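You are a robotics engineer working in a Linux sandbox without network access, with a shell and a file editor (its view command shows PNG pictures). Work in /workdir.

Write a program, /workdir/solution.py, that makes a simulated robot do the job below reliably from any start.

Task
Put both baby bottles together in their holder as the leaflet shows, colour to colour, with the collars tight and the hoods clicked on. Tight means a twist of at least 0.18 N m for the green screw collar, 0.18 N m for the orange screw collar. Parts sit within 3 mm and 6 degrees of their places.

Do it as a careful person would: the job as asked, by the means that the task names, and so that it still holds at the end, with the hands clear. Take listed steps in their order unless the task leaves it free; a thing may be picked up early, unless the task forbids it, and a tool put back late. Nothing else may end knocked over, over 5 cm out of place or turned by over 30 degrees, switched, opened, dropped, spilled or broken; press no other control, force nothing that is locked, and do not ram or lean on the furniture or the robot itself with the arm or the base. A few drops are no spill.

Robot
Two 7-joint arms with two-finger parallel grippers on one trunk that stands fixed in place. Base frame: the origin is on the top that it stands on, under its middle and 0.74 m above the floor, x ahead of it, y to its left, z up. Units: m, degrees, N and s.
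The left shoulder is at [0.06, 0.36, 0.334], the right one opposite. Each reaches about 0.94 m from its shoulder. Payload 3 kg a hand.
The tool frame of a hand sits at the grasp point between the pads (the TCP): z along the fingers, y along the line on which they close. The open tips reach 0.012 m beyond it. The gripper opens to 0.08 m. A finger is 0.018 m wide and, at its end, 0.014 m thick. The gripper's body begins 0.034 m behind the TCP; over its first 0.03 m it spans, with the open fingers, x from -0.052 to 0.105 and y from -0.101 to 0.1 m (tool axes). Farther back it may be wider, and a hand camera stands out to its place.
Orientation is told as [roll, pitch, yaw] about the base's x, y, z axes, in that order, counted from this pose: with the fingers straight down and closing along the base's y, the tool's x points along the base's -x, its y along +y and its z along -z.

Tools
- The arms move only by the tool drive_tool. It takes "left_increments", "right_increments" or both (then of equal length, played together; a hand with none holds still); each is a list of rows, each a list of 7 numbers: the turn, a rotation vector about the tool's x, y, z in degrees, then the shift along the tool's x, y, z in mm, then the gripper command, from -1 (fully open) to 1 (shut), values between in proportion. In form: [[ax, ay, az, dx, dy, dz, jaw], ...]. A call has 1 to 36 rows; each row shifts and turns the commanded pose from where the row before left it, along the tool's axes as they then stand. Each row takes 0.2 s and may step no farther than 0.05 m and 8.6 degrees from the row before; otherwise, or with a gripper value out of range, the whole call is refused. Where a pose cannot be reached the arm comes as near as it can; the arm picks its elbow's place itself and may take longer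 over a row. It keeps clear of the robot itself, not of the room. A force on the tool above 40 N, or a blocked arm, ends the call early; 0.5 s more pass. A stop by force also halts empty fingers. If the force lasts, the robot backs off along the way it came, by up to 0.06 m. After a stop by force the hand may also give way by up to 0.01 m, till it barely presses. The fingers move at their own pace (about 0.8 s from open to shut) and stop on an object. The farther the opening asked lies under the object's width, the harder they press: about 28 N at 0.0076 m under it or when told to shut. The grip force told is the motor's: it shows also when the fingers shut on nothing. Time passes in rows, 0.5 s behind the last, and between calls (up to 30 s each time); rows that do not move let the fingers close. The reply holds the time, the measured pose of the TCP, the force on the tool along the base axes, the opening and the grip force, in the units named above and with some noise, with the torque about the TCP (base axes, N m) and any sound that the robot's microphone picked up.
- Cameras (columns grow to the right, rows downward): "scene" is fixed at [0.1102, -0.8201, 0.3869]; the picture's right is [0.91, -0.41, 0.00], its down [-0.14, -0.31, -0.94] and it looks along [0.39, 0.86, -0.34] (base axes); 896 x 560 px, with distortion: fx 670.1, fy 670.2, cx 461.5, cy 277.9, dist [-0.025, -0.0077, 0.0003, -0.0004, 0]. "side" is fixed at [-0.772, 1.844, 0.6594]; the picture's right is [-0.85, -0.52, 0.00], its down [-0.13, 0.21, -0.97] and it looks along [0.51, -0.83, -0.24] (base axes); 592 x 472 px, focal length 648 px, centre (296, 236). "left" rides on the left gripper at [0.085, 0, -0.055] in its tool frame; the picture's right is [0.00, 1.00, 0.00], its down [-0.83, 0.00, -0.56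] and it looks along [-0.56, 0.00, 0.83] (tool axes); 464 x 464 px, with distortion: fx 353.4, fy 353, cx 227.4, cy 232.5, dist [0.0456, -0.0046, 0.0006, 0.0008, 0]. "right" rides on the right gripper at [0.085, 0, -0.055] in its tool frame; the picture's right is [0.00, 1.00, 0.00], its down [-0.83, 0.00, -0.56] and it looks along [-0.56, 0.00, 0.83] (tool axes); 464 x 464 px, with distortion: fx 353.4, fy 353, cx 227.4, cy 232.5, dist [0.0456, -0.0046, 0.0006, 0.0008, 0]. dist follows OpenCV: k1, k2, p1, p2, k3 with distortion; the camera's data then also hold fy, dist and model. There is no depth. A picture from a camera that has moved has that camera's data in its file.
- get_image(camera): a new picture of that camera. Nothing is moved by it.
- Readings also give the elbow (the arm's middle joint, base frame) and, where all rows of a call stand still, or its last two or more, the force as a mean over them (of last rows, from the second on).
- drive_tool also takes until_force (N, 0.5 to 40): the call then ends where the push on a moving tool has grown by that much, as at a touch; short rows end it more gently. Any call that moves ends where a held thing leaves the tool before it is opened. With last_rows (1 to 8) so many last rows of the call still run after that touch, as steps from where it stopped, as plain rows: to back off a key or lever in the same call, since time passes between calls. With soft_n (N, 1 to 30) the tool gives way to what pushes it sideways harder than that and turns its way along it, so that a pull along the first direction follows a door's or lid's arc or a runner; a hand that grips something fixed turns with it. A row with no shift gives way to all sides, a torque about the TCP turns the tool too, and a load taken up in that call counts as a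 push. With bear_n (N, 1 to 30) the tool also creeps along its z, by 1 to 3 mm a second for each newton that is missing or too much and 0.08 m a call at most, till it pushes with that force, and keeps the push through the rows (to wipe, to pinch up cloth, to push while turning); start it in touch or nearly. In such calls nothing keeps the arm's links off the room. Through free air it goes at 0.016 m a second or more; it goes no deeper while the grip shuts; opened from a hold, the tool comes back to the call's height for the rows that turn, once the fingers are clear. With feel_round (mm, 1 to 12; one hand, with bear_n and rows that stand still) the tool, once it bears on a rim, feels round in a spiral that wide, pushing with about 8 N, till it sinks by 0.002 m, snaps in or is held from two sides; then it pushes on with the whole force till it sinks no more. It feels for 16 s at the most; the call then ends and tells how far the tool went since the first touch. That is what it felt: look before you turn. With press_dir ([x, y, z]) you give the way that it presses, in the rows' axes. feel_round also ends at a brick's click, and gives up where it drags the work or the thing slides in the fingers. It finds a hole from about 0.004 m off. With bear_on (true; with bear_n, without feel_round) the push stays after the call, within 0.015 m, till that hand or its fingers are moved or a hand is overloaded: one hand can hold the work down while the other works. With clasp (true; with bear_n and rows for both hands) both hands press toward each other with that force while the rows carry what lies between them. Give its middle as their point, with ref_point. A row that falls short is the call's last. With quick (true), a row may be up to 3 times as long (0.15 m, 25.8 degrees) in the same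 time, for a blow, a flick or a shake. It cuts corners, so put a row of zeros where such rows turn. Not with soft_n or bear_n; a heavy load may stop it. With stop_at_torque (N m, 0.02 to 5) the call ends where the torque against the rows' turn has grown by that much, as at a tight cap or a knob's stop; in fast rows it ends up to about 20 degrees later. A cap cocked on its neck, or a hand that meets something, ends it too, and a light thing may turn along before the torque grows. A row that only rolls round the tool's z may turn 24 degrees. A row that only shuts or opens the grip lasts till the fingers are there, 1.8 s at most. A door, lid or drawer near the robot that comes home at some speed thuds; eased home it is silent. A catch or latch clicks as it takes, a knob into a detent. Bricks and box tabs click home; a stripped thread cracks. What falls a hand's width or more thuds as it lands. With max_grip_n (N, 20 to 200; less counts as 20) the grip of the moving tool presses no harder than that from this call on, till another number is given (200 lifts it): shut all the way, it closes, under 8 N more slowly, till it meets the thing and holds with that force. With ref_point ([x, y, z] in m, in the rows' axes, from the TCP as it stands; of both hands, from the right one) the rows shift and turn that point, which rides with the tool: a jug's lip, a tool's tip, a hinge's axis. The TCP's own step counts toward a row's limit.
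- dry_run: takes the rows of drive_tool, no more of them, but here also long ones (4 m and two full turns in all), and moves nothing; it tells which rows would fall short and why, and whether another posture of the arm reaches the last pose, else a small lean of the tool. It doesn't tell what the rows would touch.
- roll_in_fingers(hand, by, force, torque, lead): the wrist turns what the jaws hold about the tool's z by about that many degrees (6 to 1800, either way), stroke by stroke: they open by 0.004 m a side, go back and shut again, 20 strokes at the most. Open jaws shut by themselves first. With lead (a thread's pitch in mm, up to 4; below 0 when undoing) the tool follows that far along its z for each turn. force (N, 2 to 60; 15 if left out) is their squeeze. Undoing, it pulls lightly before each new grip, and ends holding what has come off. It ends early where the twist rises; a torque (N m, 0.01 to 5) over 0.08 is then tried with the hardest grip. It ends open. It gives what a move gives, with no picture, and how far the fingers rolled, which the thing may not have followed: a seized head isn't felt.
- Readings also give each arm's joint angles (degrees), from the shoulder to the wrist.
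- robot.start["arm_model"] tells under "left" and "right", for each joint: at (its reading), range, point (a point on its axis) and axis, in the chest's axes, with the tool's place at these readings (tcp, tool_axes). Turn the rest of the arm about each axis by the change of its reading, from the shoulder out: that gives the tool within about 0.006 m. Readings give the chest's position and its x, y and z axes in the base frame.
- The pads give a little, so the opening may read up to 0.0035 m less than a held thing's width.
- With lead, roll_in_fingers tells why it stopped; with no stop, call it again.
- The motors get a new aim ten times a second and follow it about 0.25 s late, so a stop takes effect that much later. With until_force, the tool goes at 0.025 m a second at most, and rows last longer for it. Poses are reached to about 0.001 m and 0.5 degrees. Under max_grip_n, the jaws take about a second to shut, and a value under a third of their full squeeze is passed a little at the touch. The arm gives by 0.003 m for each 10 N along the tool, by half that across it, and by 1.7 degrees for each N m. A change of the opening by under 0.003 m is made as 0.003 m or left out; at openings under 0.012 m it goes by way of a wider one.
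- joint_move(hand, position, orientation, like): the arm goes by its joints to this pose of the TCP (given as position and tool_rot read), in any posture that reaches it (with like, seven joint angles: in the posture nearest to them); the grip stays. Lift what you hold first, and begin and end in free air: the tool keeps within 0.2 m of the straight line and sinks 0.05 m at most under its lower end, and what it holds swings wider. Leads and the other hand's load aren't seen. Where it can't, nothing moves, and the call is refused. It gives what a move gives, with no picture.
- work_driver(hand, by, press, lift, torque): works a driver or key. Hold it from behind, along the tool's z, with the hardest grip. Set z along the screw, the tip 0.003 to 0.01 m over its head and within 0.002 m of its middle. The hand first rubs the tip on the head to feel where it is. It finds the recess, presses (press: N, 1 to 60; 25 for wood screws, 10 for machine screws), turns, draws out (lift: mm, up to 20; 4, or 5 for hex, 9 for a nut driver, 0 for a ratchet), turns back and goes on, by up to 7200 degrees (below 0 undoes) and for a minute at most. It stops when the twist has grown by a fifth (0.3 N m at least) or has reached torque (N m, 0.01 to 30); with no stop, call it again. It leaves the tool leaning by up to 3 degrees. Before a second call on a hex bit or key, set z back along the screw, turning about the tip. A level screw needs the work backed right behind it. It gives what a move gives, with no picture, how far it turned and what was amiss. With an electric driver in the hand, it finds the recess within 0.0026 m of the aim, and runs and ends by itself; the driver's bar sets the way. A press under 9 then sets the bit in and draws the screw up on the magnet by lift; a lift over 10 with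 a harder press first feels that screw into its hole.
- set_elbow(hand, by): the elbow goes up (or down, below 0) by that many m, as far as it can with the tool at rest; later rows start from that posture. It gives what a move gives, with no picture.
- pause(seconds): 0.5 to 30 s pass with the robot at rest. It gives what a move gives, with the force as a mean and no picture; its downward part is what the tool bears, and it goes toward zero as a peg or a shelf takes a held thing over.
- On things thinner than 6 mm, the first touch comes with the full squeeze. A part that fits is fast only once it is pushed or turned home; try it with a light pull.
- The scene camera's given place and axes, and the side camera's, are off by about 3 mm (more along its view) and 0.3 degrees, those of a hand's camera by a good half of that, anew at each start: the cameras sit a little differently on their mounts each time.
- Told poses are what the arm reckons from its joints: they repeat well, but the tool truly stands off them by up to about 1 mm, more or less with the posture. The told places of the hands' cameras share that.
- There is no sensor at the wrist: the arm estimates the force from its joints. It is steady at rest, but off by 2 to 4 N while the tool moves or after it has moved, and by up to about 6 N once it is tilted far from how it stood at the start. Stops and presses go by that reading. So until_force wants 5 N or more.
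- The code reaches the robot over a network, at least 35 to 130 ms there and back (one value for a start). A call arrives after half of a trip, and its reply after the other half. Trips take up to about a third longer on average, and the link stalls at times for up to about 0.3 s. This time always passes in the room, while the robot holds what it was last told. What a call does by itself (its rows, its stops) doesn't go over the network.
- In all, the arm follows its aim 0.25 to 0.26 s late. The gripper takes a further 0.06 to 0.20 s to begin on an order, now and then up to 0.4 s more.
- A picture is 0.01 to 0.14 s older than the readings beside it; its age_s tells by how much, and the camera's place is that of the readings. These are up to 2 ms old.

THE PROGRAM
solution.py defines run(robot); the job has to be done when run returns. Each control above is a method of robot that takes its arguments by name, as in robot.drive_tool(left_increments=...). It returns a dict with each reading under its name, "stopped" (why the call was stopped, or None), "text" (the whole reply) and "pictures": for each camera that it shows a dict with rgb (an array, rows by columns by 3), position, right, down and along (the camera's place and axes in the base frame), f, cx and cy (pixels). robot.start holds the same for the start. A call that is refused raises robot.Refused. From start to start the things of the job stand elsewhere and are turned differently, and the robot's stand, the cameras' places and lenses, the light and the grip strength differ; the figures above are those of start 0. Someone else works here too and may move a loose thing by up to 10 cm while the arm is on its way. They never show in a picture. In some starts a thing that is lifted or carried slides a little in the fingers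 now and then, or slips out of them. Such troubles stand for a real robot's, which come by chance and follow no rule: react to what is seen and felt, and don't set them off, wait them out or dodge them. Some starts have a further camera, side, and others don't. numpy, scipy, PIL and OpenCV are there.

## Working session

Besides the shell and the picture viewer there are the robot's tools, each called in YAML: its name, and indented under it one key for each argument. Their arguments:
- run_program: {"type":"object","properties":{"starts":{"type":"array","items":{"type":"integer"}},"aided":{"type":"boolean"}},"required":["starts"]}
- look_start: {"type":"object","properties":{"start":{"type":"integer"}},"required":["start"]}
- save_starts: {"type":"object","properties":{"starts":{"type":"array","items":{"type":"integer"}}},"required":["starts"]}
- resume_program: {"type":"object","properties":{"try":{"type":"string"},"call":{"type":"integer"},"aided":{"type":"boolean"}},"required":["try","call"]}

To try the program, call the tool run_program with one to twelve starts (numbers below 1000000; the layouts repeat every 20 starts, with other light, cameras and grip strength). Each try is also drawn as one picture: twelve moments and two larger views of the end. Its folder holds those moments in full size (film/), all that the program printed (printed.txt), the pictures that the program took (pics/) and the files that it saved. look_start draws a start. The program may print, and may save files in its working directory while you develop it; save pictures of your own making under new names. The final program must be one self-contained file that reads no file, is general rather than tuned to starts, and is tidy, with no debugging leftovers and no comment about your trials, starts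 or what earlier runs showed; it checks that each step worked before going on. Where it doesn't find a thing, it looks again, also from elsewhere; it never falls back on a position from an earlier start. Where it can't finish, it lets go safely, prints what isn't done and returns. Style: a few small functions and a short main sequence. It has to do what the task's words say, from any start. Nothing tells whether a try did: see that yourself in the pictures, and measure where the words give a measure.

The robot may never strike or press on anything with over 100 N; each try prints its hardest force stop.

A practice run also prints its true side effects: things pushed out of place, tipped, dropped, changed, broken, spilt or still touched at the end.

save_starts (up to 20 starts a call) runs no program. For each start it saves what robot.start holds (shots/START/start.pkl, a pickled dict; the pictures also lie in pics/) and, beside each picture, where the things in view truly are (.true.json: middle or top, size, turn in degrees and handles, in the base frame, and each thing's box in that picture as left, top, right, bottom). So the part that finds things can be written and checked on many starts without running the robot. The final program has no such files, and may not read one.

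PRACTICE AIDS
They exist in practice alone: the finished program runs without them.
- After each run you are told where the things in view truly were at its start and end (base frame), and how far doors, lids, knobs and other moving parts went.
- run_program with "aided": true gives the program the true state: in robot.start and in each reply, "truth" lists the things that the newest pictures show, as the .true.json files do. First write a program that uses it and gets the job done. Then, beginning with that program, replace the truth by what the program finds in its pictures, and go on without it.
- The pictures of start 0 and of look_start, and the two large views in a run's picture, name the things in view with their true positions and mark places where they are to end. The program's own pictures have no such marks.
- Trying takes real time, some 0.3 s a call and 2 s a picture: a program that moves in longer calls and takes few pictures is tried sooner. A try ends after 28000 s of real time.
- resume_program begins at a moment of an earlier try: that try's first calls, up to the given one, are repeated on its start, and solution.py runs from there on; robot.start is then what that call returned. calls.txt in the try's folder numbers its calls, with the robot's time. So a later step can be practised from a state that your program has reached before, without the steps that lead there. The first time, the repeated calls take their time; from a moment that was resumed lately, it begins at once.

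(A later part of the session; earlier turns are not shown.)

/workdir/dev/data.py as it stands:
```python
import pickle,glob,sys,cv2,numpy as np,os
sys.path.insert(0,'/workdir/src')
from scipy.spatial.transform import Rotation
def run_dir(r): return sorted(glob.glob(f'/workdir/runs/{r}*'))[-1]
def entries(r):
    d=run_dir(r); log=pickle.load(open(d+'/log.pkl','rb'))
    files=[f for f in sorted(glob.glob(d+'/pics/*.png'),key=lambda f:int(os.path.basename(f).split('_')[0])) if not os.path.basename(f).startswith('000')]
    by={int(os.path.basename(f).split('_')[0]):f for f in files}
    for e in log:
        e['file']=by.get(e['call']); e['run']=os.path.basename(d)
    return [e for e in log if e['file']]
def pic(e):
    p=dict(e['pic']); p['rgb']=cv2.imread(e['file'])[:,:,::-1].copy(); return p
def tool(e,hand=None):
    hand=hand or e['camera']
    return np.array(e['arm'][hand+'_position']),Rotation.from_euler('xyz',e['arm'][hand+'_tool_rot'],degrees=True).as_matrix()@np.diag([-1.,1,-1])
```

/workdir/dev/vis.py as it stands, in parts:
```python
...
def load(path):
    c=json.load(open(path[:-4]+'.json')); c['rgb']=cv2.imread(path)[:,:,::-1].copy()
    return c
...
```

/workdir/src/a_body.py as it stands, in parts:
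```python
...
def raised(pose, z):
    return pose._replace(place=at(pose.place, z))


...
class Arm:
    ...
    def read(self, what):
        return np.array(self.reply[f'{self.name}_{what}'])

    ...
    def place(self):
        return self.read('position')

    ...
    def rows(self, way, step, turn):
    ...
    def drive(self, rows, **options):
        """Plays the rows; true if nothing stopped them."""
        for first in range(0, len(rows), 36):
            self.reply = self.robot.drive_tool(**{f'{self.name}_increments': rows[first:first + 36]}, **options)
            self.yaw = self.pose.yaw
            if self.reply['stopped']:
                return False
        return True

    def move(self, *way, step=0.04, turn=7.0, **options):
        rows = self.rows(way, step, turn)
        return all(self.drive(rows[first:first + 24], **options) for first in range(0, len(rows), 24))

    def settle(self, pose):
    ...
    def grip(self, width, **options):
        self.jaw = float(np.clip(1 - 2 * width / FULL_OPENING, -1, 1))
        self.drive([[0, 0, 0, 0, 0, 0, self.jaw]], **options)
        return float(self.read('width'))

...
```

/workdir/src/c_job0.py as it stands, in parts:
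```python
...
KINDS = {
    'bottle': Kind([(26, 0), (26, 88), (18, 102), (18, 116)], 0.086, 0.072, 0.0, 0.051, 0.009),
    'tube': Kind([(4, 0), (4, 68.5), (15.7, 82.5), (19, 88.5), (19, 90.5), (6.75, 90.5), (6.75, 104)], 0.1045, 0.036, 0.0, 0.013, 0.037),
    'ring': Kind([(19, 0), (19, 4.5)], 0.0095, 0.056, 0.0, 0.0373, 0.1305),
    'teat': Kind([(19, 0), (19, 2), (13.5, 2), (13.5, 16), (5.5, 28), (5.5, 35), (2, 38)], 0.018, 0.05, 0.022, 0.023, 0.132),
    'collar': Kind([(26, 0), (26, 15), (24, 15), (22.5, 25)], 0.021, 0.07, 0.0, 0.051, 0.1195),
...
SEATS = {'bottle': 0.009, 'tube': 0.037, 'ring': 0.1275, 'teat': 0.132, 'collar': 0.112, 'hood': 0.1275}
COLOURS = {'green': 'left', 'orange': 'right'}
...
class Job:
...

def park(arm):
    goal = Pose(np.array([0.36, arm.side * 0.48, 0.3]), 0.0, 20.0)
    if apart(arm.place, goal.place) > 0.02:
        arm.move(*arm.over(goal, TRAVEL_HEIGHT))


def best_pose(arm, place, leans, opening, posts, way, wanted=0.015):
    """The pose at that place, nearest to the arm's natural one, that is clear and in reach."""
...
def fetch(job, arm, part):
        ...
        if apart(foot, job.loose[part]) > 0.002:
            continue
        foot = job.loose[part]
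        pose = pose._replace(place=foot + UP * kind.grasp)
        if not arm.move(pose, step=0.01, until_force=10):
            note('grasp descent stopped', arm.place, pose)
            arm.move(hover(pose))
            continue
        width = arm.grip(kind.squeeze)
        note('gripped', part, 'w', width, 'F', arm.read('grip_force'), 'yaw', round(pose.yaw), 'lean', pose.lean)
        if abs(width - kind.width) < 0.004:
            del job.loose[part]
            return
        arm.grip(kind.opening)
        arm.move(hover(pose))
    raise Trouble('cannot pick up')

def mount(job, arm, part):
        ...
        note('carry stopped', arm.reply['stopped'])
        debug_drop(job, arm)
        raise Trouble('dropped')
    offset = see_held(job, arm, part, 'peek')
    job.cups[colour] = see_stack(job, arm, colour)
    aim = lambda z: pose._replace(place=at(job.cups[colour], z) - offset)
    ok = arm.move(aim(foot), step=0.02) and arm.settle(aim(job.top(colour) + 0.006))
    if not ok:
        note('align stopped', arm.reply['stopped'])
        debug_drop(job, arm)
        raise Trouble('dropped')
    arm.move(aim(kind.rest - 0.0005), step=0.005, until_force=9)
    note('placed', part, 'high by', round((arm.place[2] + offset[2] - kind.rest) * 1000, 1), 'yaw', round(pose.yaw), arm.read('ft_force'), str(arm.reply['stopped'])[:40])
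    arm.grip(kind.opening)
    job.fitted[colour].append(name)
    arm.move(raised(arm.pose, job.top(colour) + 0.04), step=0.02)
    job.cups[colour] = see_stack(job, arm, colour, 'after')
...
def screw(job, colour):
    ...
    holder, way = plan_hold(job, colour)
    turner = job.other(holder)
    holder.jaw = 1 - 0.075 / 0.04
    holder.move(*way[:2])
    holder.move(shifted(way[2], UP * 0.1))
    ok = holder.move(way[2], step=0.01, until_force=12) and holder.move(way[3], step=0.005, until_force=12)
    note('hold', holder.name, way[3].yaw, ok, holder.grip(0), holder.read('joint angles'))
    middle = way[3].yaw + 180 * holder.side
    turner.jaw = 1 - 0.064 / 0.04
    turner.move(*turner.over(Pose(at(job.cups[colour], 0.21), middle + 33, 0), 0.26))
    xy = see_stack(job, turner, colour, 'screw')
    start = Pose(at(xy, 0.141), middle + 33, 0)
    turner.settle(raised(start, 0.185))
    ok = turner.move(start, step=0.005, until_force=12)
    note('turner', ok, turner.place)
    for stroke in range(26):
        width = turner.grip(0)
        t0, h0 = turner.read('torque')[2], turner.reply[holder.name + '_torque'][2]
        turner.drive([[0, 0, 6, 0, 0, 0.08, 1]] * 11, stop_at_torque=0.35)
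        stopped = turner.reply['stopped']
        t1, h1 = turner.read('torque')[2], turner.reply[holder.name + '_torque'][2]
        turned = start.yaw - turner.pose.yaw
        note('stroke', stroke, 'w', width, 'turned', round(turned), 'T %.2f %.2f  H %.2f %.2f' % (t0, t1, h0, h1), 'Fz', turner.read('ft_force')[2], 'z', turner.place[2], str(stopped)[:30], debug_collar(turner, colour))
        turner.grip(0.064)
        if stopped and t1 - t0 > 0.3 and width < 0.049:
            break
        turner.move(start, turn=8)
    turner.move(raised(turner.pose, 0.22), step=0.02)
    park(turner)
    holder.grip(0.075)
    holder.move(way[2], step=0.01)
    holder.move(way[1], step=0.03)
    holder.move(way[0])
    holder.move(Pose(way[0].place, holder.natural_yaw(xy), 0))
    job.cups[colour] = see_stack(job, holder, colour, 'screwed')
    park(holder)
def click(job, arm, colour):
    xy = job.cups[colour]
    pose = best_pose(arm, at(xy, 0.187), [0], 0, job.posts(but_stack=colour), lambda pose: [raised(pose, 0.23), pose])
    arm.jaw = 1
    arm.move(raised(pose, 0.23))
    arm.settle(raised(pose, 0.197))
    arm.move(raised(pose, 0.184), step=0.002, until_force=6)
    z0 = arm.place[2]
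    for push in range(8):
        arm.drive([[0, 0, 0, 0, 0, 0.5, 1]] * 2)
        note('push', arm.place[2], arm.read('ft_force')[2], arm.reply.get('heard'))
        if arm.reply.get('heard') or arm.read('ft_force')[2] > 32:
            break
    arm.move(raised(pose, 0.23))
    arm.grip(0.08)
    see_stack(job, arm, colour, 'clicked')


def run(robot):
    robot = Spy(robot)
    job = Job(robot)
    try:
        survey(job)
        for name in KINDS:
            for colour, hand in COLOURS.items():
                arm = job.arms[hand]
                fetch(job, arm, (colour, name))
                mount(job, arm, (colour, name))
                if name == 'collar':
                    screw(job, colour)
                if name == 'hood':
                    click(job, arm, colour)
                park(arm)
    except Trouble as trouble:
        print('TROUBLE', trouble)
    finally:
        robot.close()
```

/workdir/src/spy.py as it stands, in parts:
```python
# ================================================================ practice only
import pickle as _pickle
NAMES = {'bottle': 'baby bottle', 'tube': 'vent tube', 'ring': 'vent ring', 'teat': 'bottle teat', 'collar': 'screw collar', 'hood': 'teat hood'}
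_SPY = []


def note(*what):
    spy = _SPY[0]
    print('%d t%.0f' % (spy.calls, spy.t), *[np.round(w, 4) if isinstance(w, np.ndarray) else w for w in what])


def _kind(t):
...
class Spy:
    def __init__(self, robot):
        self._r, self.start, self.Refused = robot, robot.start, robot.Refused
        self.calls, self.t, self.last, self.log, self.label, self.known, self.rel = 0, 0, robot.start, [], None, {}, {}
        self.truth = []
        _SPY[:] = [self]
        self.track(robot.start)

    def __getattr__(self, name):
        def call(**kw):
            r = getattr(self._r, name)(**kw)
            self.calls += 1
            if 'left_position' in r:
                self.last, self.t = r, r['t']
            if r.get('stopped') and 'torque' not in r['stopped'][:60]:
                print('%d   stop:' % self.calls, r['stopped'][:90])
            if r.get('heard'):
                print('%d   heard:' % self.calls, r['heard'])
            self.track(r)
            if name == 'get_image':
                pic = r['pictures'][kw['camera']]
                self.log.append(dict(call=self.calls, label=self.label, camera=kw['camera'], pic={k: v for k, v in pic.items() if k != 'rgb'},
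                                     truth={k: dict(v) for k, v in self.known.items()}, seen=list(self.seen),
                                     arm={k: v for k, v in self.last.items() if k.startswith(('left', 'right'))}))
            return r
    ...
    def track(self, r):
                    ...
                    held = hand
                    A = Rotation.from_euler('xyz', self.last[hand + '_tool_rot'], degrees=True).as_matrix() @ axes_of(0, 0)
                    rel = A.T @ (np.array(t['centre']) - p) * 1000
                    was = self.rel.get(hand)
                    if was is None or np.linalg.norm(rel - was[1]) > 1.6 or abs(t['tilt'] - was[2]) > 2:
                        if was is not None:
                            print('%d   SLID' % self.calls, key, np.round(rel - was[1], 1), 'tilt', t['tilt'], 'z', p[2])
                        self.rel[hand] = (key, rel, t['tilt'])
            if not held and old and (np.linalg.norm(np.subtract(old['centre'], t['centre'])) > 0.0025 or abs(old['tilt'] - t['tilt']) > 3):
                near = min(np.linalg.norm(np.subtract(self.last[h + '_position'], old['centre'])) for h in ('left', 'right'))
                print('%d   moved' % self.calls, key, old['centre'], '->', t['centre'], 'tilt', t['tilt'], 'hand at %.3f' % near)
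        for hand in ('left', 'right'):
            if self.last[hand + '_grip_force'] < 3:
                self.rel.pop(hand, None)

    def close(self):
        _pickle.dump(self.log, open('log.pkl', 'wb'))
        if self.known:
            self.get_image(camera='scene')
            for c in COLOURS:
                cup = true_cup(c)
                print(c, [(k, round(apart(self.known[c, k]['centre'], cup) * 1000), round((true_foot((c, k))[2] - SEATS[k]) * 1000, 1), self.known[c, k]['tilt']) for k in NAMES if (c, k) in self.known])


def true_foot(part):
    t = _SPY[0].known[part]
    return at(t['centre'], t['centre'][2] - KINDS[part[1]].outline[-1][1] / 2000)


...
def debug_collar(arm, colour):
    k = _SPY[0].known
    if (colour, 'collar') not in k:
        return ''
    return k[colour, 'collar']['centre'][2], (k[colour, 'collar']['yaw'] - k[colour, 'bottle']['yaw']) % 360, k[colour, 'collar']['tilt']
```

```bash
cd /workdir; awk '{print $4}' runs/020_start1/calls.txt | sort | uniq -c; sed -n '30,50p' runs/020_start1/calls.txt | tr '\n' ';'; ls runs/020_start1/pics/*.png | wc -l; sed -i 's/    by={int.*/    assert len(files)>=len(log)/; s/    for e in log:$/    for e,f in zip(log,files):/; s/e\[.file.\]=by.get(e\[.call.\])/e["file"]=f/' dev/data.py; cd dev; python3 - <<'E'
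from data import *
E=entries('020'); print(len(E))
for e in E:
    if e['label'][0] in('lifted','peek'):
        p,A=tool(e); t=e['truth'][e['label'][1]]
        cam=A.T@(np.array(e['pic']['position'])-p)
        print(e['label'],np.round(A.T@(np.array(t['centre'])-p)*1000,1),t['tilt'],'cam',np.round(cam*1000,1),e['pic']['age_s'])
E
cd ..; grep -v push runs/020_start1/printed.txt | grep stroke | cut -c1-130 | tail -26 | head -20
```

```text
    473 drive_tool
     28 dry_run
     77 get_image
30 46.9 s drive_tool;31 47.6 s drive_tool;32 47.7 s get_image;33 50.4 s drive_tool;34 52.0 s drive_tool;35 52.2 s dry_run;36 53.6 s drive_tool;37 53.6 s get_image;38 59.2 s drive_tool;39 60.0 s drive_tool;40 60.0 s get_image;41 61.2 s drive_tool;42 62.8 s drive_tool;43 65.0 s drive_tool;44 65.9 s drive_tool;45 67.3 s drive_tool;46 67.4 s get_image;47 71.4 s drive_tool;48 71.6 s dry_run;49 74.5 s drive_tool;50 74.6 s get_image;81
76
('lifted', ('green', 'bottle')) [ 0.6  0.3 26.9] 0 cam [ 85.1   0.2 -54.3] 0.112
('peek', ('green', 'bottle')) [ 0.1 -0.3 27.6] 0 cam [ 85.5   0.1 -54. ] 0.127
('lifted', ('orange', 'bottle')) [ 0.1 -0.2 27.4] 0 cam [ 84.6   0.6 -54.8] 0.123
('peek', ('orange', 'bottle')) [ 0.3  0.2 27.7] 0 cam [ 84.5  -0.4 -54.7] 0.122
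('lifted', ('green', 'tube')) [ 0.5 -0.6 52.5] 1 cam [ 85.2   0.2 -54.6] 0.138
('peek', ('green', 'tube')) [-0.2  0.2 52.9] 1 cam [ 85.6   0.9 -54.6] 0.11
('lifted', ('orange', 'tube')) [ 0.   0.3 53.1] 0 cam [ 84.3   0.1 -54.9] 0.115
('peek', ('orange', 'tube')) [-0.4  0.3 52.7] 1 cam [ 84.5  -0.3 -54.4] 0.11
('lifted', ('green', 'ring')) [0.  0.  6.5] 0 cam [ 85.6   0.2 -54.1] 0.134
('peek', ('green', 'ring')) [ 0.  -0.1  6.7] 0 cam [ 85.4  -0.2 -54.1] 0.119
('lifted', ('orange', 'ring')) [-0.1  0.6  6.8] 1 cam [ 84.2   0.1 -55. ] 0.127
('peek', ('orange', 'ring')) [-0.8  0.3  6.7] 0 cam [ 84.6  -0.  -54.9] 0.132
('lifted', ('green', 'teat')) [ 1.5 -0.4 -0.4] 0 cam [ 85.2   0.2 -54. ] 0.128
('peek', ('green', 'teat')) [ 1.5 -0.1 -0.4] 1 cam [ 85.1  -0.4 -54.2] 0.11
('lifted', ('orange', 'teat')) [-1.1 -0.5 -1.3] 0 cam [ 84.6   0.  -54.6] 0.132
('peek', ('orange', 'teat')) [-1.5 -0.2 -1.7] 1 cam [ 84.7  -0.6 -54.9] 0.127
('lifted', ('green', 'collar')) [-4.3  0.1  7.8] 0 cam [ 85.1   0.2 -54.3] 0.127
('peek', ('green', 'collar')) [-4.6  0.4  7.8] 1 cam [ 85.2   0.5 -54.2] 0.126
('lifted', ('orange', 'collar')) [-4.8  0.   7.8] 0 cam [ 84.6  -0.2 -55.2] 0.133
('peek', ('orange', 'collar')) [-3.9  0.4  7.6] 1 cam [ 84.5  -0.3 -55.2] 0.111
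('lifted', ('green', 'hood')) [-0.5  0.4 -0.6] 0 cam [ 84.6   0.6 -54.3] 0.126
('peek', ('green', 'hood')) [ 0.2 -0.2  0.2] 1 cam [ 85.3  -0.2 -54.1] 0.125
('lifted', ('orange', 'hood')) [-1.  -0.1 -0.4] 0 cam [ 84.8   0.5 -55. ] 0.12
('peek', ('orange', 'hood')) [-0.9  0.7 -0.9] 0 cam [ 84.4  -0.  -54.9] 0.129
386 t574 stroke 0 w 0.0508 turned 66 T 0.24 0.17  H -0.07 0.01 Fz 1.5 z 0.1406 None (0.132, 209.0, 0)
390 t583 stroke 1 w 0.0508 turned 49 T 0.08 0.25  H -0.13 -0.12 Fz 1.5 z 0.1404 stopped in row 10 (right hand) (0.131, 159.0, 0)
394 t590 stroke 2 w 0.0505 turned 66 T 0.35 0.17  H -0.16 -0.15 Fz 1.3 z 0.1402 None (0.131, 93.0, 0)
398 t598 stroke 3 w 0.0506 turned 66 T 0.47 0.38  H -0.07 -0.02 Fz 5.4 z 0.1403 None (0.13, 27.0, 0)
402 t606 stroke 4 w 0.0506 turned 66 T 0.20 0.40  H -0.07 -0.06 Fz 1.3 z 0.14 None (0.13, 320.0, 0)
406 t615 stroke 5 w 0.0506 turned 66 T 0.14 0.28  H -0.02 -0.05 Fz 1.5 z 0.1399 None (0.129, 254.0, 0)
410 t622 stroke 6 w 0.0506 turned 66 T 0.31 0.11  H -0.05 -0.08 Fz 0.8 z 0.1396 None (0.129, 188.0, 0)
414 t629 stroke 7 w 0.0506 turned 13 T 0.03 0.19  H -0.07 -0.01 Fz 1.8 z 0.1409 stopped in row 3 (right hand): (0.129, 175.0, 0)
418 t635 stroke 8 w 0.05 turned 66 T 0.30 0.21  H -0.13 0.00 Fz 4.9 z 0.141 None (0.128, 109.0, 0)
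422 t643 stroke 9 w 0.05 turned 39 T 0.07 0.24  H -0.03 0.04 Fz 0.9 z 0.141 stopped in row 7 (right hand): (0.128, 70.0, 0)
426 t650 stroke 10 w 0.0505 turned 43 T 0.12 0.29  H 0.04 0.02 Fz 2.0 z 0.1404 stopped in row 9 (right hand): (0.127, 27.0, 0)
430 t658 stroke 11 w 0.05 turned 66 T 0.36 0.40  H 0.04 -0.01 Fz 1.1 z 0.1403 None (0.127, 313.0, 0)
434 t666 stroke 12 w 0.05 turned 66 T 0.18 0.43  H -0.02 -0.10 Fz 8.7 z 0.1413 None (0.126, 245.0, 0)
438 t674 stroke 13 w 0.05 turned 66 T 0.35 0.20  H -0.12 -0.07 Fz 2.1 z 0.1392 None (0.126, 178.0, 0)
442 t682 stroke 14 w 0.0458 turned 66 T 0.36 0.46  H -0.02 0.01 Fz 4.5 z 0.1401 None (0.125, 111.0, 0)
446 t691 stroke 15 w 0.0458 turned 64 T 0.34 0.10  H -0.12 0.15 Fz 3.4 z 0.1413 stopped in row 11 (right hand) (0.125, 48.0, 0)
450 t697 stroke 16 w 0.0458 turned 1 T 0.35 0.16  H -0.08 0.17 Fz 1.6 z 0.1409 stopped in row 2 (right hand): (0.125, 48.0, 0)
454 t702 stroke 17 w 0.0458 turned 1 T 0.11 -0.27  H -0.03 0.38 Fz 1.0 z 0.1407 stopped in row 2 (right hand): (0.125, 48.0, 0)
458 t706 stroke 18 w 0.0458 turned 2 T 0.30 -0.33  H -0.19 0.40 Fz 2.2 z 0.1408 stopped in row 2 (right hand): (0.125, 48.0, 0)
462 t710 stroke 19 w 0.0458 turned 2 T -0.09 -0.09  H -0.10 0.32 Fz 3.1 z 0.1405 stopped in row 2 (right hand): (0.125, 48.0, 0)
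```

```bash
cd /workdir/src && python3 - <<'E'
s=open('c_job0.py').read()
a=s.index("    for stroke in range(26):"); b=s.index("    turner.move(raised(turner.pose, 0.22)")
s=s[:a]+'''    wide = turner.jaw
    for stroke in range(24):
        p0, idle = turner.place, turner.reply[holder.name + '_torque'][2]
        f0 = turner.read('ft_force')
        turner.drive([[0, 0, 0, 0, 0, 0, 1]] + [[0, 0, 15, 0, 0, 0.2, 1]] * 4, max_grip_n=28)
        stopped, width = turner.reply['stopped'], turner.read('width')
        t1, h1 = turner.read('torque')[2], turner.reply[holder.name + '_torque'][2]
        note('stroke', stroke, 'w', width, 'off', np.round((p0 - start.place) * 1000, 1), np.round((turner.place - start.place) * 1000, 1), 'T %.2f  H %.2f %.2f' % (t1, idle, h1), 'F', f0, turner.read('ft_force'), str(stopped)[:30], debug_collar(turner, colour))
        if idle - h1 > 0.3 and width < 0.049:
            break
        turner.jaw = wide
        turner.drive([[0, 0, 0, 0, 0, 0, wide]] + turner.rows([start], 0.01, 8.2))
    turner.grip(0.064, max_grip_n=200)
'''+s[b:]
s=s.replace("middle + 33","middle + 30").replace("1 - 0.064 / 0.04","1 - 0.06 / 0.04")
a=s.index("    arm.move(raised(pose, 0.184), step=0.002"); b=s.index("    arm.move(raised(pose, 0.23))\n    arm.grip(0.08)")
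s=s[:a]+'''    arm.move(raised(pose, 0.177), step=0.002, until_force=30)
    note('push', arm.place[2], arm.read('ft_force')[2], arm.reply.get('heard'))
'''+s[b:]
s=s.replace("""                if name == 'collar':
                    screw(job, colour)
""","").replace("""                park(arm)
    except""","""                park(arm)
            if name == 'collar' and SCREW:
                for colour in COLOURS:
                    screw(job, colour)
            elif name == 'collar':
                KINDS['hood'] = KINDS['hood']._replace(rest=0.136)
    except""").replace("if name == 'hood':","if name == 'hood' and SCREW:")
s=s.replace("    job = Job(robot)\n","    job = Job(robot)\n    SCREW = abs(robot.start['left_position'][0] - 0.53) < 0.008\n")
open('c_job0.py','w').write(s)
s=open('a_body.py').read()
s=s.replace("step=0.04, turn=7.0","step=0.048, turn=8.2")
open('a_body.py','w').write(s)
s=open('spy.py').read()
s=s.replace("import pickle as _pickle","import pickle as _pickle, time as _time")
s=s.replace("""            r = getattr(self._r, name)(**kw)
""","""            w0 = _time.time()
            r = getattr(self._r, name)(**kw)
            self.wall.append((name, w0, _time.time() - w0, r.get('t', self.t) - self.t))
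""").replace("        self.truth = []\n","        self.wall = []\n")
s=s.replace("""        if self.known:
            self.get""","""        _pickle.dump(self.wall, open('wall.pkl', 'wb'))
        if self.known:
            self.get""")
s=s.replace("round((true_foot((c, k))[2] - SEATS[k]) * 1000, 1)","round(float(true_foot((c, k))[2] - SEATS[k]) * 1000, 1)")
s=s.replace("if not held and old and (np","if not held and old and k not in self.quiet and (np").replace("        self.wall = []\n","        self.wall, self.quiet = [], ()\n")
s=s.replace("> 0.0025 or","> 0.004 or")
open('spy.py','w').write(s)
E
cat a_body.py c_job0.py spy.py aided0.py > ../solution.py; python3 -c "import ast;ast.parse(open('../solution.py').read())"
```

```text
(no output)
```

run_program:
  starts: [2,3,4,5]
  aided: true

```text
start 2: the program ran to its end; ended at 274 s after 227 calls; force stops 0; side effects: none; picture: runs/021_start2/film.png
truly, at the start (base frame, m): twin bottle holder middle [0.231, 0.037, 0.019], turned -54.0 degrees; green baby bottle middle [0.36, 0.409, 0.062], turned -89.0 degrees; blue vent tube middle [0.362, 0.324, 0.056], turned -89.0 degrees; white vent ring middle [0.363, 0.239, 0.015], turned -89.0 degrees; baby bottle teat middle [0.248, 0.237, 0.023], turned -89.0 degrees; orange baby bottle middle [0.374, -0.405, 0.062], turned -90.0 degrees; blue vent tube middle [0.374, -0.32, 0.056], turned -90.0 degrees; white vent ring middle [0.375, -0.235, 0.015], turned -90.0 degrees; baby bottle teat middle [0.26, -0.234, 0.023], turned -90.0 degrees; green screw collar middle [0.247, 0.322, 0.017], turned -89.0 degrees; green teat hood middle [0.245, 0.407, 0.029], turned -89.0 degrees; orange screw collar middle [0.259, -0.319, 0.017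], turned -90.0 degrees; orange teat hood middle [0.259, -0.404, 0.029], turned -90.0 degrees; baby bottle leaflet middle [0.577, -0.005, 0.133], turned -90.0 degrees; teal t-shirt middle [0.563, -0.41, 0.032], its own corners (two of the hem, then the upper outer ends) [[0.484, -0.415, 0.001], [0.556, -0.407, 0.001], [0.612, -0.509, 0.001], [0.508, -0.334, 0.001]], the middle of its top edge [0.647, -0.433, 0.005], 21% lying open; first bottle tray middle [0.302, 0.323, 0.022], turned -89.0 degrees
truly, at the end (base frame, m): twin bottle holder middle [0.231, 0.037, 0.019], turned -54.0 degrees; green baby bottle middle [0.199, 0.081, 0.067], turned 170.0 degrees; blue vent tube middle [0.199, 0.08, 0.089], turned -146.0 degrees; white vent ring middle [0.199, 0.08, 0.13], turned -118.0 degrees; baby bottle teat middle [0.245, 0.234, 0.023], turned -86.0 degrees; orange baby bottle middle [0.263, -0.008, 0.067], turned 13.0 degrees; blue vent tube middle [0.262, -0.007, 0.089], turned -37.0 degrees; white vent ring middle [0.262, -0.007, 0.13], turned -62.0 degrees; baby bottle teat middle [0.26, -0.236, 0.023], turned -91.0 degrees; green screw collar middle [0.247, 0.322, 0.017], turned -89.0 degrees; green teat hood middle [0.245, 0.407, 0.029], turned -89.0 degrees; orange screw collar middle [0.259, -0.319, 0.017], turned -90.0 degrees; orange teat hood middle [0.259, -0.404, 0.029], turned -90.0 degrees; second bottle tray middle [0.314, -0.319, 0.022], turned -90.0 degrees; first bottle tray middle [0.302, 0.323, 0.022], turned -89.0 degrees; teal t-shirt middle [0.563, -0.41, 0.032], its own corners (two of the hem, then the upper outer ends) [[0.484, -0.415, 0.001], [0.556, -0.407, 0.001], [0.612, -0.509, 0.001], [0.508, -0.334, 0.001]], the middle of its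 top edge [0.647, -0.433, 0.005], 21% lying open
6 gripped ('orange', 'bottle') w 0.0508 F 37.6 yaw -38 lean 0
65 t90 placed ('orange', 'bottle') high by -0.4 yaw 70 [-0.8 -0.1  0.4] None
78 t105 gripped ('green', 'tube') w 0.0128 F 38.1 yaw -7 lean 0
88 t119 placed ('green', 'tube') high by 0.1 yaw -64 [-0.3  1.7  4.6] None
100 t132 gripped ('orange', 'tube') w 0.0128 F 38.5 yaw 7 lean 0
108   SLID ('orange', 'tube') [-1.3  0.2  0.9] tilt 0 z 0.2351
110 t147 placed ('orange', 'tube') high by -0.4 yaw 60 [-1.  -1.2  2.6] None
121 t161 gripped ('green', 'ring') w 0.0372 F 37.8 yaw -32 lean 0
131 t172 placed ('green', 'ring') high by 0.3 yaw -64 [ 0.4 -1.1  3.3] None
144 t187 gripped ('orange', 'ring') w 0.0372 F 37.5 yaw 32 lean 0
154 t198 placed ('orange', 'ring') high by 0.3 yaw 60 [-0.8 -1.   3.7] None
167   stop: stopped in row 1 (left hand): the held thing left the tool; the commanded pose is now the 
167 t213 gripped ('green', 'teat') w 0.0185 F 23.6 yaw -33 lean 30
177   stop: stopped in row 1 (left hand): the held thing left the tool; the commanded pose is now the 
177 t222 gripped ('green', 'teat') w 0.0184 F 23.3 yaw -33 lean 30
187   stop: stopped in row 1 (left hand): the held thing left the tool; the commanded pose is now the 
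187 t232 gripped ('green', 'teat') w 0.0185 F 23.3 yaw -33 lean 30
198   stop: stopped in row 1 (left hand): the held thing left the tool; the commanded pose is now the 
198 t242 gripped ('green', 'teat') w 0.0196 F 3.4 yaw -33 lean 30
199   SLID ('green', 'teat') [0.2 2.2 0.1] tilt 0 z 0.0216
206 t253 placed ('green', 'teat') high by -0.4 yaw -64 [ 0.  -1.5  0.4] None
219   stop: stopped in row 1 (right hand): the held thing left the tool; the commanded pose is now the
219 t270 gripped ('orange', 'teat') w 0.0206 F 2.4 yaw 32 lean 30
221   stop: stopped in row 4 (right hand): the held thing left the tool; the commanded pose is now the
221   moved ('orange', 'teat') [0.26, -0.235, 0.023] -> [0.26, -0.236, 0.046] tilt 1 hand at 0.039
222   moved ('orange', 'teat') [0.26, -0.236, 0.046] -> [0.26, -0.236, 0.023] tilt 0 hand at 0.016
222 t271 carry stopped stopped in row 4 (right hand): the held thing left the tool; the commanded pose is now the measured one
TROUBLE dropped
green [('bottle', 1, 0.0, 0), ('tube', 2, 0.0, 0), ('ring', 2, 0.3, 0), ('teat', 159, -128.0, 0), ('collar', 245, -107.5, 0), ('hood', 329, -123.0, 0)]
orange [('bottle', 1, 0.0, 0), ('tube', 1, 0.0, 0), ('ring', 1, 0.3, 0), ('teat', 229, -128.0, 0), ('collar', 312, -107.5, 0), ('hood', 397, -123.0, 0)]

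start 3: the program ran to its end; ended at 255 s after 208 calls; force stops 0; side effects: baby teat orange is still touched; picture: runs/021_start3/film.png
truly, at the start (base frame, m): twin bottle holder middle [0.364, -0.034, 0.019], turned -60.0 degrees; green baby bottle middle [0.412, 0.41, 0.062], turned -91.0 degrees; blue vent tube middle [0.41, 0.325, 0.056], turned -91.0 degrees; white vent ring middle [0.408, 0.24, 0.015], turned -91.0 degrees; baby bottle teat middle [0.293, 0.243, 0.023], turned -91.0 degrees; orange baby bottle middle [0.414, -0.425, 0.062], turned -89.0 degrees; blue vent tube middle [0.412, -0.34, 0.056], turned -89.0 degrees; white vent ring middle [0.41, -0.255, 0.015], turned -89.0 degrees; baby bottle teat middle [0.295, -0.258, 0.023], turned -89.0 degrees; green screw collar middle [0.295, 0.328, 0.017], turned -91.0 degrees; green teat hood middle [0.297, 0.413, 0.029], turned -91.0 degrees; orange screw collar middle [0.297, -0.343, 0.017], turned -89.0 degrees; orange teat hood middle [0.299, -0.428, 0.029], turned -89.0 degrees; teal t-shirt middle [0.613, -0.41, 0.032], its own corners (two of the hem, then the upper outer ends) [[0.534, -0.415, 0.001], [0.606, -0.407, 0.001], [0.662, -0.509, 0.001], [0.558, -0.334, 0.001]], the middle of its top edge [0.697, -0.433, 0.005], 21% lying open; baby bottle leaflet middle [0.624, 0.02, 0.133], turned -90.0 degrees; second bottle tray middle [0.352, -0.342, 0.022], turned -89.0 degrees
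truly, at the end (base frame, m): twin bottle holder middle [0.364, -0.034, 0.019], turned -60.0 degrees; green baby bottle middle [0.336, 0.014, 0.067], turned -180.0 degrees; blue vent tube middle [0.336, 0.014, 0.089], turned -133.0 degrees; white vent ring middle [0.337, 0.014, 0.13], turned -104.0 degrees; baby bottle teat middle [0.336, 0.014, 0.151], turned -116.0 degrees; orange baby bottle middle [0.392, -0.081, 0.067], turned 2.0 degrees; blue vent tube middle [0.392, -0.081, 0.089], turned -52.0 degrees; white vent ring middle [0.392, -0.081, 0.13], turned -86.0 degrees; baby bottle teat middle [0.294, -0.257, 0.033], turned -88.0 degrees; green screw collar middle [0.295, 0.328, 0.017], turned -91.0 degrees; green teat hood middle [0.297, 0.413, 0.029], turned -91.0 degrees; orange screw collar middle [0.297, -0.343, 0.017], turned -89.0 degrees; orange teat hood middle [0.299, -0.428, 0.029], turned -89.0 degrees; second bottle tray middle [0.352, -0.342, 0.022], turned -89.0 degrees; first bottle tray middle [0.35, 0.326, 0.022], turned -91.0 degrees; teal t-shirt middle [0.613, -0.41, 0.032], its own corners (two of the hem, then the upper outer ends) [[0.534, -0.415, 0.001], [0.606, -0.407, 0.001], [0.662, -0.509, 0.001], [0.558, -0.334, 0.001]], the middle of its top edge [0.697, -0.433, 0.005], 21% lying open
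33 t50 gripped ('green', 'bottle') w 0.0512 F 33.0 yaw 38 lean 0
43 t64 placed ('green', 'bottle') high by 0.0 yaw -51 [-1.   0.4  1.5] None
56 t80 gripped ('orange', 'bottle') w 0.0508 F 32.6 yaw -30 lean 0
66 t94 placed ('orange', 'bottle') high by -0.3 yaw 60 [ 0.7 -0.3  2.4] None
79 t108 gripped ('green', 'tube') w 0.0118 F 33.0 yaw -6 lean 0
89 t123 placed ('green', 'tube') high by 0.1 yaw -52 [0.1 0.4 2.1] None
101 t136 gripped ('orange', 'tube') w 0.0118 F 33.4 yaw 3 lean 0
111 t150 placed ('orange', 'tube') high by -0.2 yaw 40 [ 0.3 -1.3  1.6] None
123 t164 gripped ('green', 'ring') w 0.0372 F 33.3 yaw -39 lean 0
132 t174 placed ('green', 'ring') high by -0.5 yaw -52 [0.2 0.4 1.9] None
145 t189 gripped ('orange', 'ring') w 0.0372 F 32.5 yaw 37 lean 0
155 t200 placed ('orange', 'ring') high by -0.3 yaw 40 [0.4 0.5 1.7] None
168 t215 gripped ('green', 'teat') w 0.0226 F 4.8 yaw -27 lean 30
178   stop: stopped in row 4 (left hand): the force on the tool changed by as much as was asked; the c
178 t226 placed ('green', 'teat') high by 5.2 yaw -51 [ 1.3  0.  -2. ] stopped in row 4 (left hand): the force 
179   moved ('green', 'teat') [0.337, 0.014, 0.157] -> [0.336, 0.014, 0.151] tilt 0 hand at 0.002
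189   stop: stopped in row 1 (right hand): the held thing left the tool; the commanded pose is now the
189 t240 gripped ('orange', 'teat') w 0.0186 F 22.1 yaw 23 lean 30
200 t250 gripped ('orange', 'teat') w 0.022 F 27.8 yaw 23 lean 30
201   SLID ('orange', 'teat') [0.1 2.2 0.1] tilt 0 z 0.0215
202   stop: stopped in row 1 (right hand): the held thing left the tool; the commanded pose is now the
202   moved ('orange', 'teat') [0.293, -0.254, 0.023] -> [0.294, -0.256, 0.033] tilt 0 hand at 0.009
203 t252 carry stopped stopped in row 1 (right hand): the held thing left the tool; the commanded pose is now the measured one
TROUBLE dropped
green [('bottle', 1, 0.0, 0), ('tube', 1, 0.0, 0), ('ring', 1, 0.3, 0), ('teat', 1, 0.0, 0), ('collar', 317, -107.5, 0), ('hood', 401, -123.0, 0)]
orange [('bottle', 1, 0.0, 0), ('tube', 1, 0.0, 0), ('ring', 1, 0.3, 0), ('teat', 201, -118.0, 0), ('collar', 278, -107.5, 0), ('hood', 359, -123.0, 0)]

start 4: the program ran to its end; ended at 226 s after 181 calls; force stops 0; side effects: none; picture: runs/021_start4/film.png
truly, at the start (base frame, m): twin bottle holder middle [0.283, -0.02, 0.019], turned 142.0 degrees; green baby bottle middle [0.431, 0.394, 0.062], turned -91.0 degrees; blue vent tube middle [0.43, 0.309, 0.056], turned -91.0 degrees; white vent ring middle [0.429, 0.224, 0.015], turned -91.0 degrees; baby bottle teat middle [0.314, 0.226, 0.023], turned -91.0 degrees; orange baby bottle middle [0.409, -0.396, 0.062], turned -92.0 degrees; blue vent tube middle [0.411, -0.311, 0.056], turned -92.0 degrees; white vent ring middle [0.414, -0.226, 0.015], turned -92.0 degrees; baby bottle teat middle [0.299, -0.223, 0.023], turned -92.0 degrees; green screw collar middle [0.315, 0.311, 0.017], turned -91.0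 degrees; green teat hood middle [0.316, 0.396, 0.029], turned -91.0 degrees; orange screw collar middle [0.296, -0.308, 0.017], turned -92.0 degrees; orange teat hood middle [0.294, -0.393, 0.029], turned -92.0 degrees; baby bottle leaflet middle [0.629, 0.02, 0.133], turned -90.0 degrees; teal t-shirt middle [0.613, -0.411, 0.032], its own corners (two of the hem, then the upper outer ends) [[0.534, -0.415, 0.001], [0.606, -0.407, 0.001], [0.662, -0.509, 0.001], [0.558, -0.334, 0.001]], the middle of its top edge [0.697, -0.433, 0.005], 21% lying open; first bottle tray middle [0.37, 0.31, 0.022], turned -91.0 degrees
truly, at the end (base frame, m): twin bottle holder middle [0.283, -0.02, 0.019], turned 142.0 degrees; green baby bottle middle [0.326, -0.055, 0.067], turned 177.0 degrees; blue vent tube middle [0.326, -0.054, 0.089], turned -138.0 degrees; white vent ring middle [0.326, -0.055, 0.13], turned -102.0 degrees; baby bottle teat middle [0.314, 0.226, 0.023], turned -91.0 degrees; orange baby bottle middle [0.24, 0.014, 0.067], turned 29.0 degrees; blue vent tube middle [0.241, 0.014, 0.089], turned -37.0 degrees; white vent ring middle [0.241, 0.014, 0.13], turned -57.0 degrees; baby bottle teat middle [0.299, -0.223, 0.023], turned -92.0 degrees; green screw collar middle [0.315, 0.311, 0.017], turned -91.0 degrees; green teat hood middle [0.316, 0.396, 0.029], turned -91.0 degrees; orange screw collar middle [0.296, -0.308, 0.017], turned -92.0 degrees; orange teat hood middle [0.294, -0.393, 0.029], turned -92.0 degrees; second bottle tray middle [0.351, -0.31, 0.022], turned -92.0 degrees; teal t-shirt middle [0.613, -0.411, 0.032], its own corners (two of the hem, then the upper outer ends) [[0.534, -0.415, 0.001], [0.606, -0.407, 0.001], [0.662, -0.509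, 0.001], [0.558, -0.334, 0.001]], the middle of its top edge [0.697, -0.433, 0.005], 21% lying open
34 t48 gripped ('green', 'bottle') w 0.0508 F 30.7 yaw 35 lean 0
44 t62 placed ('green', 'bottle') high by 0.5 yaw -57 [ 0.2 -2.   2.6] None
57 t78 gripped ('orange', 'bottle') w 0.0508 F 31.5 yaw -36 lean 0
67   stop: stopped in row 8 (right hand): the force on the tool changed by as much as was asked; the 
67 t92 placed ('orange', 'bottle') high by 0.4 yaw 84 [1.3 0.6 0.6] stopped in row 8 (right hand): the force
78 t104 gripped ('green', 'tube') w 0.013 F 31.0 yaw -8 lean 0
82   SLID ('green', 'tube') [-0.1  0.7  2. ] tilt 0 z 0.2588
88 t120 placed ('green', 'tube') high by -0.3 yaw -57 [ 0.5 -1.3  2. ] None
101 t133 gripped ('orange', 'tube') w 0.013 F 31.2 yaw 8 lean 0
105   SLID ('orange', 'tube') [-0.2 -0.2  4.4] tilt 0 z 0.2599
110 t147 placed ('orange', 'tube') high by -0.1 yaw 64 [-0.4  1.2  3.4] None
123 t163 gripped ('green', 'ring') w 0.037 F 30.2 yaw -40 lean 0
131 t173 placed ('green', 'ring') high by 0.0 yaw -57 [ 0.4 -0.5  0.8] None
144 t187 gripped ('orange', 'ring') w 0.0374 F 31.4 yaw 31 lean 0
154 t198 placed ('orange', 'ring') high by -0.4 yaw 64 [-1.3  1.4  1. ] None
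167 t212 gripped ('green', 'teat') w 0.0215 F 0.0 yaw -38 lean 0
176 t223 align stopped None
TROUBLE dropped
green [('bottle', 1, 0.0, 0), ('tube', 0, 0.0, 0), ('ring', 1, 0.3, 0), ('teat', 280, -128.0, 0), ('collar', 365, -107.5, 0), ('hood', 450, -123.0, 0)]
orange [('bottle', 0, 0.0, 0), ('tube', 1, 0.0, 0), ('ring', 1, 0.3, 0), ('teat', 244, -128.0, 0), ('collar', 327, -107.5, 0), ('hood', 410, -123.0, 0)]

start 5: the program ran to its end; ended at 358 s after 298 calls; force stops 0; side effects: none; picture: runs/021_start5/film.png
truly, at the start (base frame, m): twin bottle holder middle [0.23, -0.009, 0.019], turned -176.0 degrees; green baby bottle middle [0.361, 0.384, 0.062], turned -91.0 degrees; blue vent tube middle [0.36, 0.299, 0.056], turned -91.0 degrees; white vent ring middle [0.358, 0.214, 0.015], turned -91.0 degrees; baby bottle teat middle [0.243, 0.216, 0.023], turned -91.0 degrees; orange baby bottle middle [0.374, -0.467, 0.062], turned -88.0 degrees; blue vent tube middle [0.372, -0.382, 0.056], turned -88.0 degrees; white vent ring middle [0.37, -0.297, 0.015], turned -88.0 degrees; baby bottle teat middle [0.255, -0.3, 0.023], turned -88.0 degrees; green screw collar middle [0.245, 0.301, 0.017], turned -91.0 degrees; green teat hood middle [0.246, 0.386, 0.029], turned -91.0 degrees; orange screw collar middle [0.257, -0.385, 0.017], turned -88.0 degrees; orange teat hood middle [0.259, -0.47, 0.029], turned -88.0 degrees; baby bottle leaflet middle [0.576, -0.054, 0.133], turned -90.0 degrees; teal t-shirt middle [0.563, -0.461, 0.032], its own corners (two of the hem, then the upper outer ends) [[0.484, -0.465, 0.001], [0.556, -0.457, 0.001], [0.612, -0.559, 0.001], [0.508, -0.384, 0.001]], the middle of its top edge [0.647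, -0.483, 0.005], 21% lying open; second bottle tray middle [0.312, -0.383, 0.022], turned -88.0 degrees
truly, at the end (base frame, m): twin bottle holder middle [0.229, -0.009, 0.019], turned -176.0 degrees; green baby bottle middle [0.284, -0.006, 0.067], turned 175.0 degrees; blue vent tube middle [0.284, -0.006, 0.089], turned -138.0 degrees; white vent ring middle [0.284, -0.006, 0.13], turned -114.0 degrees; baby bottle teat middle [0.284, -0.006, 0.151], turned -107.0 degrees; orange baby bottle middle [0.174, -0.012, 0.067], turned -28.0 degrees; blue vent tube middle [0.175, -0.011, 0.089], turned -23.0 degrees; white vent ring middle [0.175, -0.011, 0.13], turned -70.0 degrees; baby bottle teat middle [0.174, -0.011, 0.151], turned -65.0 degrees; green screw collar middle [0.284, -0.006, 0.132], turned -101.0 degrees; green teat hood middle [0.284, -0.006, 0.161], turned -158.0 degrees; orange screw collar middle [0.174, -0.012, 0.132], turned -79.0 degrees; orange teat hood middle [0.174, -0.012, 0.161], turned -17.0 degrees; second bottle tray middle [0.312, -0.383, 0.022], turned -88.0 degrees; teal t-shirt middle [0.563, -0.461, 0.032], its own corners (two of the hem, then the upper outer ends) [[0.484, -0.465, 0.001], [0.556, -0.457, 0.001], [0.612, -0.559, 0.001], [0.508, -0.384, 0.001]], the middle of its top edge [0.647, -0.483, 0.005], 21% lying open; first bottle tray middle [0.3, 0.3, 0.022], turned -91.0 degrees
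'orange', 'bottle') high by 0.2 yaw 22 [ 1.5 -1.2  2. ] stopped in row 8 (right hand): the force
84 t103 gripped ('green', 'tube') w 0.013 F 27.5 yaw -11 lean 0
94 t118 placed ('green', 'tube') high by -0.3 yaw -58 [1.  0.5 1.5] None
107 t130 gripped ('orange', 'tube') w 0.012 F 28.3 yaw -4 lean 0
117 t145 placed ('orange', 'tube') high by -0.3 yaw 62 [1.  0.5 2. ] None
130 t160 gripped ('green', 'ring') w 0.0372 F 28.1 yaw -36 lean 0
139 t170 placed ('green', 'ring') high by -0.5 yaw -58 [1.2 0.5 2.4] None
152 t184 gripped ('orange', 'ring') w 0.037 F 27.9 yaw 41 lean 0
160 t194 placed ('orange', 'ring') high by 0.3 yaw 62 [0.1 0.4 2.8] None
172 t208 gripped ('green', 'teat') w 0.023 F 3.7 yaw -38 lean 30
182 t219 placed ('green', 'teat') high by 0.1 yaw -58 [-0.7  0.7  5.1] None
195 t233 gripped ('orange', 'teat') w 0.0235 F 4.8 yaw 27 lean 30
204   stop: stopped in row 4 (right hand): the force on the tool changed by as much as was asked; the 
204   moved ('orange', 'teat') [0.175, -0.012, 0.166] -> [0.175, -0.012, 0.157] tilt 0 hand at 0.011
204 t244 placed ('orange', 'teat') high by 5.4 yaw 52 [-0.9  0.8  2.5] stopped in row 4 (right hand): the force
205   moved ('orange', 'teat') [0.175, -0.012, 0.157] -> [0.175, -0.012, 0.151] tilt 0 hand at 0.002
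217 t258 gripped ('green', 'collar') w 0.051 F 27.9 yaw -48 lean 30
225   stop: stopped in row 12 (left hand): the force on the tool changed by as much as was asked; the 
225 t270 placed ('green', 'collar') high by 0.5 yaw -58 [1.8 0.8 4.3] stopped in row 12 (left hand): the force
238 t285 gripped ('orange', 'collar') w 0.051 F 27.3 yaw 43 lean 30
247   stop: stopped in row 12 (right hand): the force on the tool changed by as much as was asked; the
247 t298 placed ('orange', 'collar') high by 10.0 yaw 52 [0.9 1.2 2.4] stopped in row 12 (right hand): the forc
248   moved ('orange', 'collar') [0.174, -0.011, 0.142] -> [0.174, -0.012, 0.132] tilt 0 hand at 0.008
260 t312 gripped ('green', 'hood') w 0.0532 F 17.4 yaw 8 lean 30
270 t325 placed ('green', 'hood') high by 0.2 yaw -59 [1.3 0.7 3.3] None
282 t339 gripped ('orange', 'hood') w 0.0535 F 16.3 yaw -29 lean 30
293 t353 placed ('orange', 'hood') high by 0.3 yaw 42 [-0.9  2.3  5. ] None
green [('bottle', 1, 0.0, 0), ('tube', 1, 0.0, 0), ('ring', 1, 0.3, 0), ('teat', 1, 0.0, 0), ('collar', 1, 7.5, 0), ('hood', 1, 9.0, 0)]
orange [('bottle', 1, 0.0, 0), ('tube', 2, 0.0, 0), ('ring', 2, 0.3, 0), ('teat', 2, 0.0, 0), ('collar', 1, 7.5, 0), ('hood', 1, 9.0, 0)]
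```

```bash
cd /workdir; python3 - <<'E'
import pickle,numpy as np,time
for s in (2,3,4,5):
    w=pickle.load(open(f'runs/021_start{s}/wall.pkl','rb'))
    print(s,time.strftime('%H:%M:%S',time.gmtime(w[0][1])),time.strftime('%H:%M:%S',time.gmtime(w[-1][1])),{n:(sum(1 for x in w if x[0]==n),round(sum(x[2] for x in w if x[0]==n)),round(sum(x[3] for x in w if x[0]==n))) for n in set(x[0] for x in w)})
    d=[x for x in w if x[0]=='drive_tool']
    print([round(sum(x[2] for x in d[k:k+25])/sum(x[3] for x in d[k:k+25]),1) for k in range(0,len(d),25)])
E
ls -l --time-style=full-iso runs/021_start*/solution.py runs/021_start*/log.pkl | awk '{print $7,$9}'; head -5 runs/021_start2/printed.txt; head -9 runs/021_start5/printed.txt; nproc
```

```text
2 23:52:08 23:58:32 {'drive_tool': (149, 329, 271), 'get_image': (57, 41, 0), 'dry_run': (19, 9, 0), 'pause': (1, 3, 3)}
[0.9, 1.4, 1.4, 1.2, 1.3, 1.1]
3 23:52:09 23:57:58 {'drive_tool': (136, 293, 252), 'get_image': (53, 39, 0), 'dry_run': (17, 10, 0), 'pause': (1, 5, 3)}
[0.9, 1.3, 1.3, 1.1, 1.3, 1.2]
4 23:52:08 23:57:16 {'drive_tool': (118, 263, 223), 'get_image': (47, 33, 0), 'dry_run': (14, 7, 0), 'pause': (1, 2, 3)}
[0.9, 1.4, 1.4, 1.2, 1.0]
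5 23:52:08 00:00:27 {'drive_tool': (199, 439, 358), 'get_image': (70, 49, 0), 'dry_run': (28, 11, 0)}
[0.9, 1.3, 1.3, 1.2, 1.4, 1.5, 1.2, 1.2]
23:58:32.934020389 runs/021_start2/log.pkl
23:52:07.717646471 runs/021_start2/solution.py
23:57:58.884110925 runs/021_start3/log.pkl
23:52:08.440103908 runs/021_start3/solution.py
23:57:17.231938253 runs/021_start4/log.pkl
23:52:08.299024867 runs/021_start4/solution.py
00:00:30.192279069 runs/021_start5/log.pkl
23:52:07.374726466 runs/021_start5/solution.py
34 t49 gripped ('green', 'bottle') w 0.051 F 38.1 yaw 39 lean 0
44   stop: stopped in row 8 (left hand): the force on the tool changed by as much as was asked; the c
44 t62 placed ('green', 'bottle') high by 0.7 yaw -64 [-0.6  0.2  1.1] stopped in row 8 (left hand): the force 
55 t76 gripped ('orange', 'bottle') w 0.0508 F 37.6 yaw -38 lean 0
65 t90 placed ('orange', 'bottle') high by -0.4 yaw 70 [-0.8 -0.1  0.4] None
34 t47 gripped ('green', 'bottle') w 0.0508 F 27.6 yaw 35 lean 0
44 t60 placed ('green', 'bottle') high by 0.5 yaw -58 [0.9 0.9 0. ] None
57 t76 gripped ('orange', 'bottle') w 0.0512 F 27.4 yaw -39 lean 0
71   stop: stopped in row 8 (right hand): the force on the tool changed by as much as was asked; the 
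71 t90 placed ('orange', 'bottle') high by 0.2 yaw 22 [ 1.5 -1.2  2. ] stopped in row 8 (right hand): the force
84 t103 gripped ('green', 'tube') w 0.013 F 27.5 yaw -11 lean 0
94 t118 placed ('green', 'tube') high by -0.3 yaw -58 [1.  0.5 1.5] None
107 t130 gripped ('orange', 'tube') w 0.012 F 28.3 yaw -4 lean 0
117 t145 placed ('orange', 'tube') high by -0.3 yaw 62 [1.  0.5 2. ] None
2
```

```bash
cd /workdir/src && python3 - <<'E'
s=open('c_job0.py').read()
s=s.replace("0.018, 0.05, 0.022, 0.023, 0.132)","0.018, 0.05, 0.0, 0.0195, 0.136)")
s=s.replace("width = arm.grip(kind.squeeze)","width = arm.grip(kind.squeeze, max_grip_n=20 if part[1] == 'teat' else 200)")
s=s.replace("SCREW = abs(robot.start['left_position'][0] - 0.53) < 0.008","SCREW = True")
s=s.replace("note('align stopped', arm.reply['stopped'])","note('align stopped', arm.reply['stopped'], arm.place, offset)")
open('c_job0.py','w').write(s)
s=open('a_body.py').read()
s=s.replace("""        rows = self.rows(way, step, turn)
        return all(self.drive(rows[first:first + 24], **options) for first in range(0, len(rows), 24))
""","""        return self.drive(self.rows(way, step, turn) + [[0, 0, 0, 0, 0, 0, self.jaw]] * (not options), **options)
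""").replace("range(0, len(rows), 36)","range(0, len(rows), 20)").replace("rows[first:first + 36]","rows[first:first + 20]")
open('a_body.py','w').write(s)
s=open('spy.py').read()
s=s.replace("_SPY = []\n","""_SPY = []
_say = print


def print(*a):
    with open('notes.txt', 'a') as f:
        _say(*a, file=f)
""")
open('spy.py','w').write(s)
E
cat a_body.py c_job0.py spy.py aided0.py > ../solution.py; python3 -c "import ast;ast.parse(open('../solution.py').read())"
```

```text
(no output)
```

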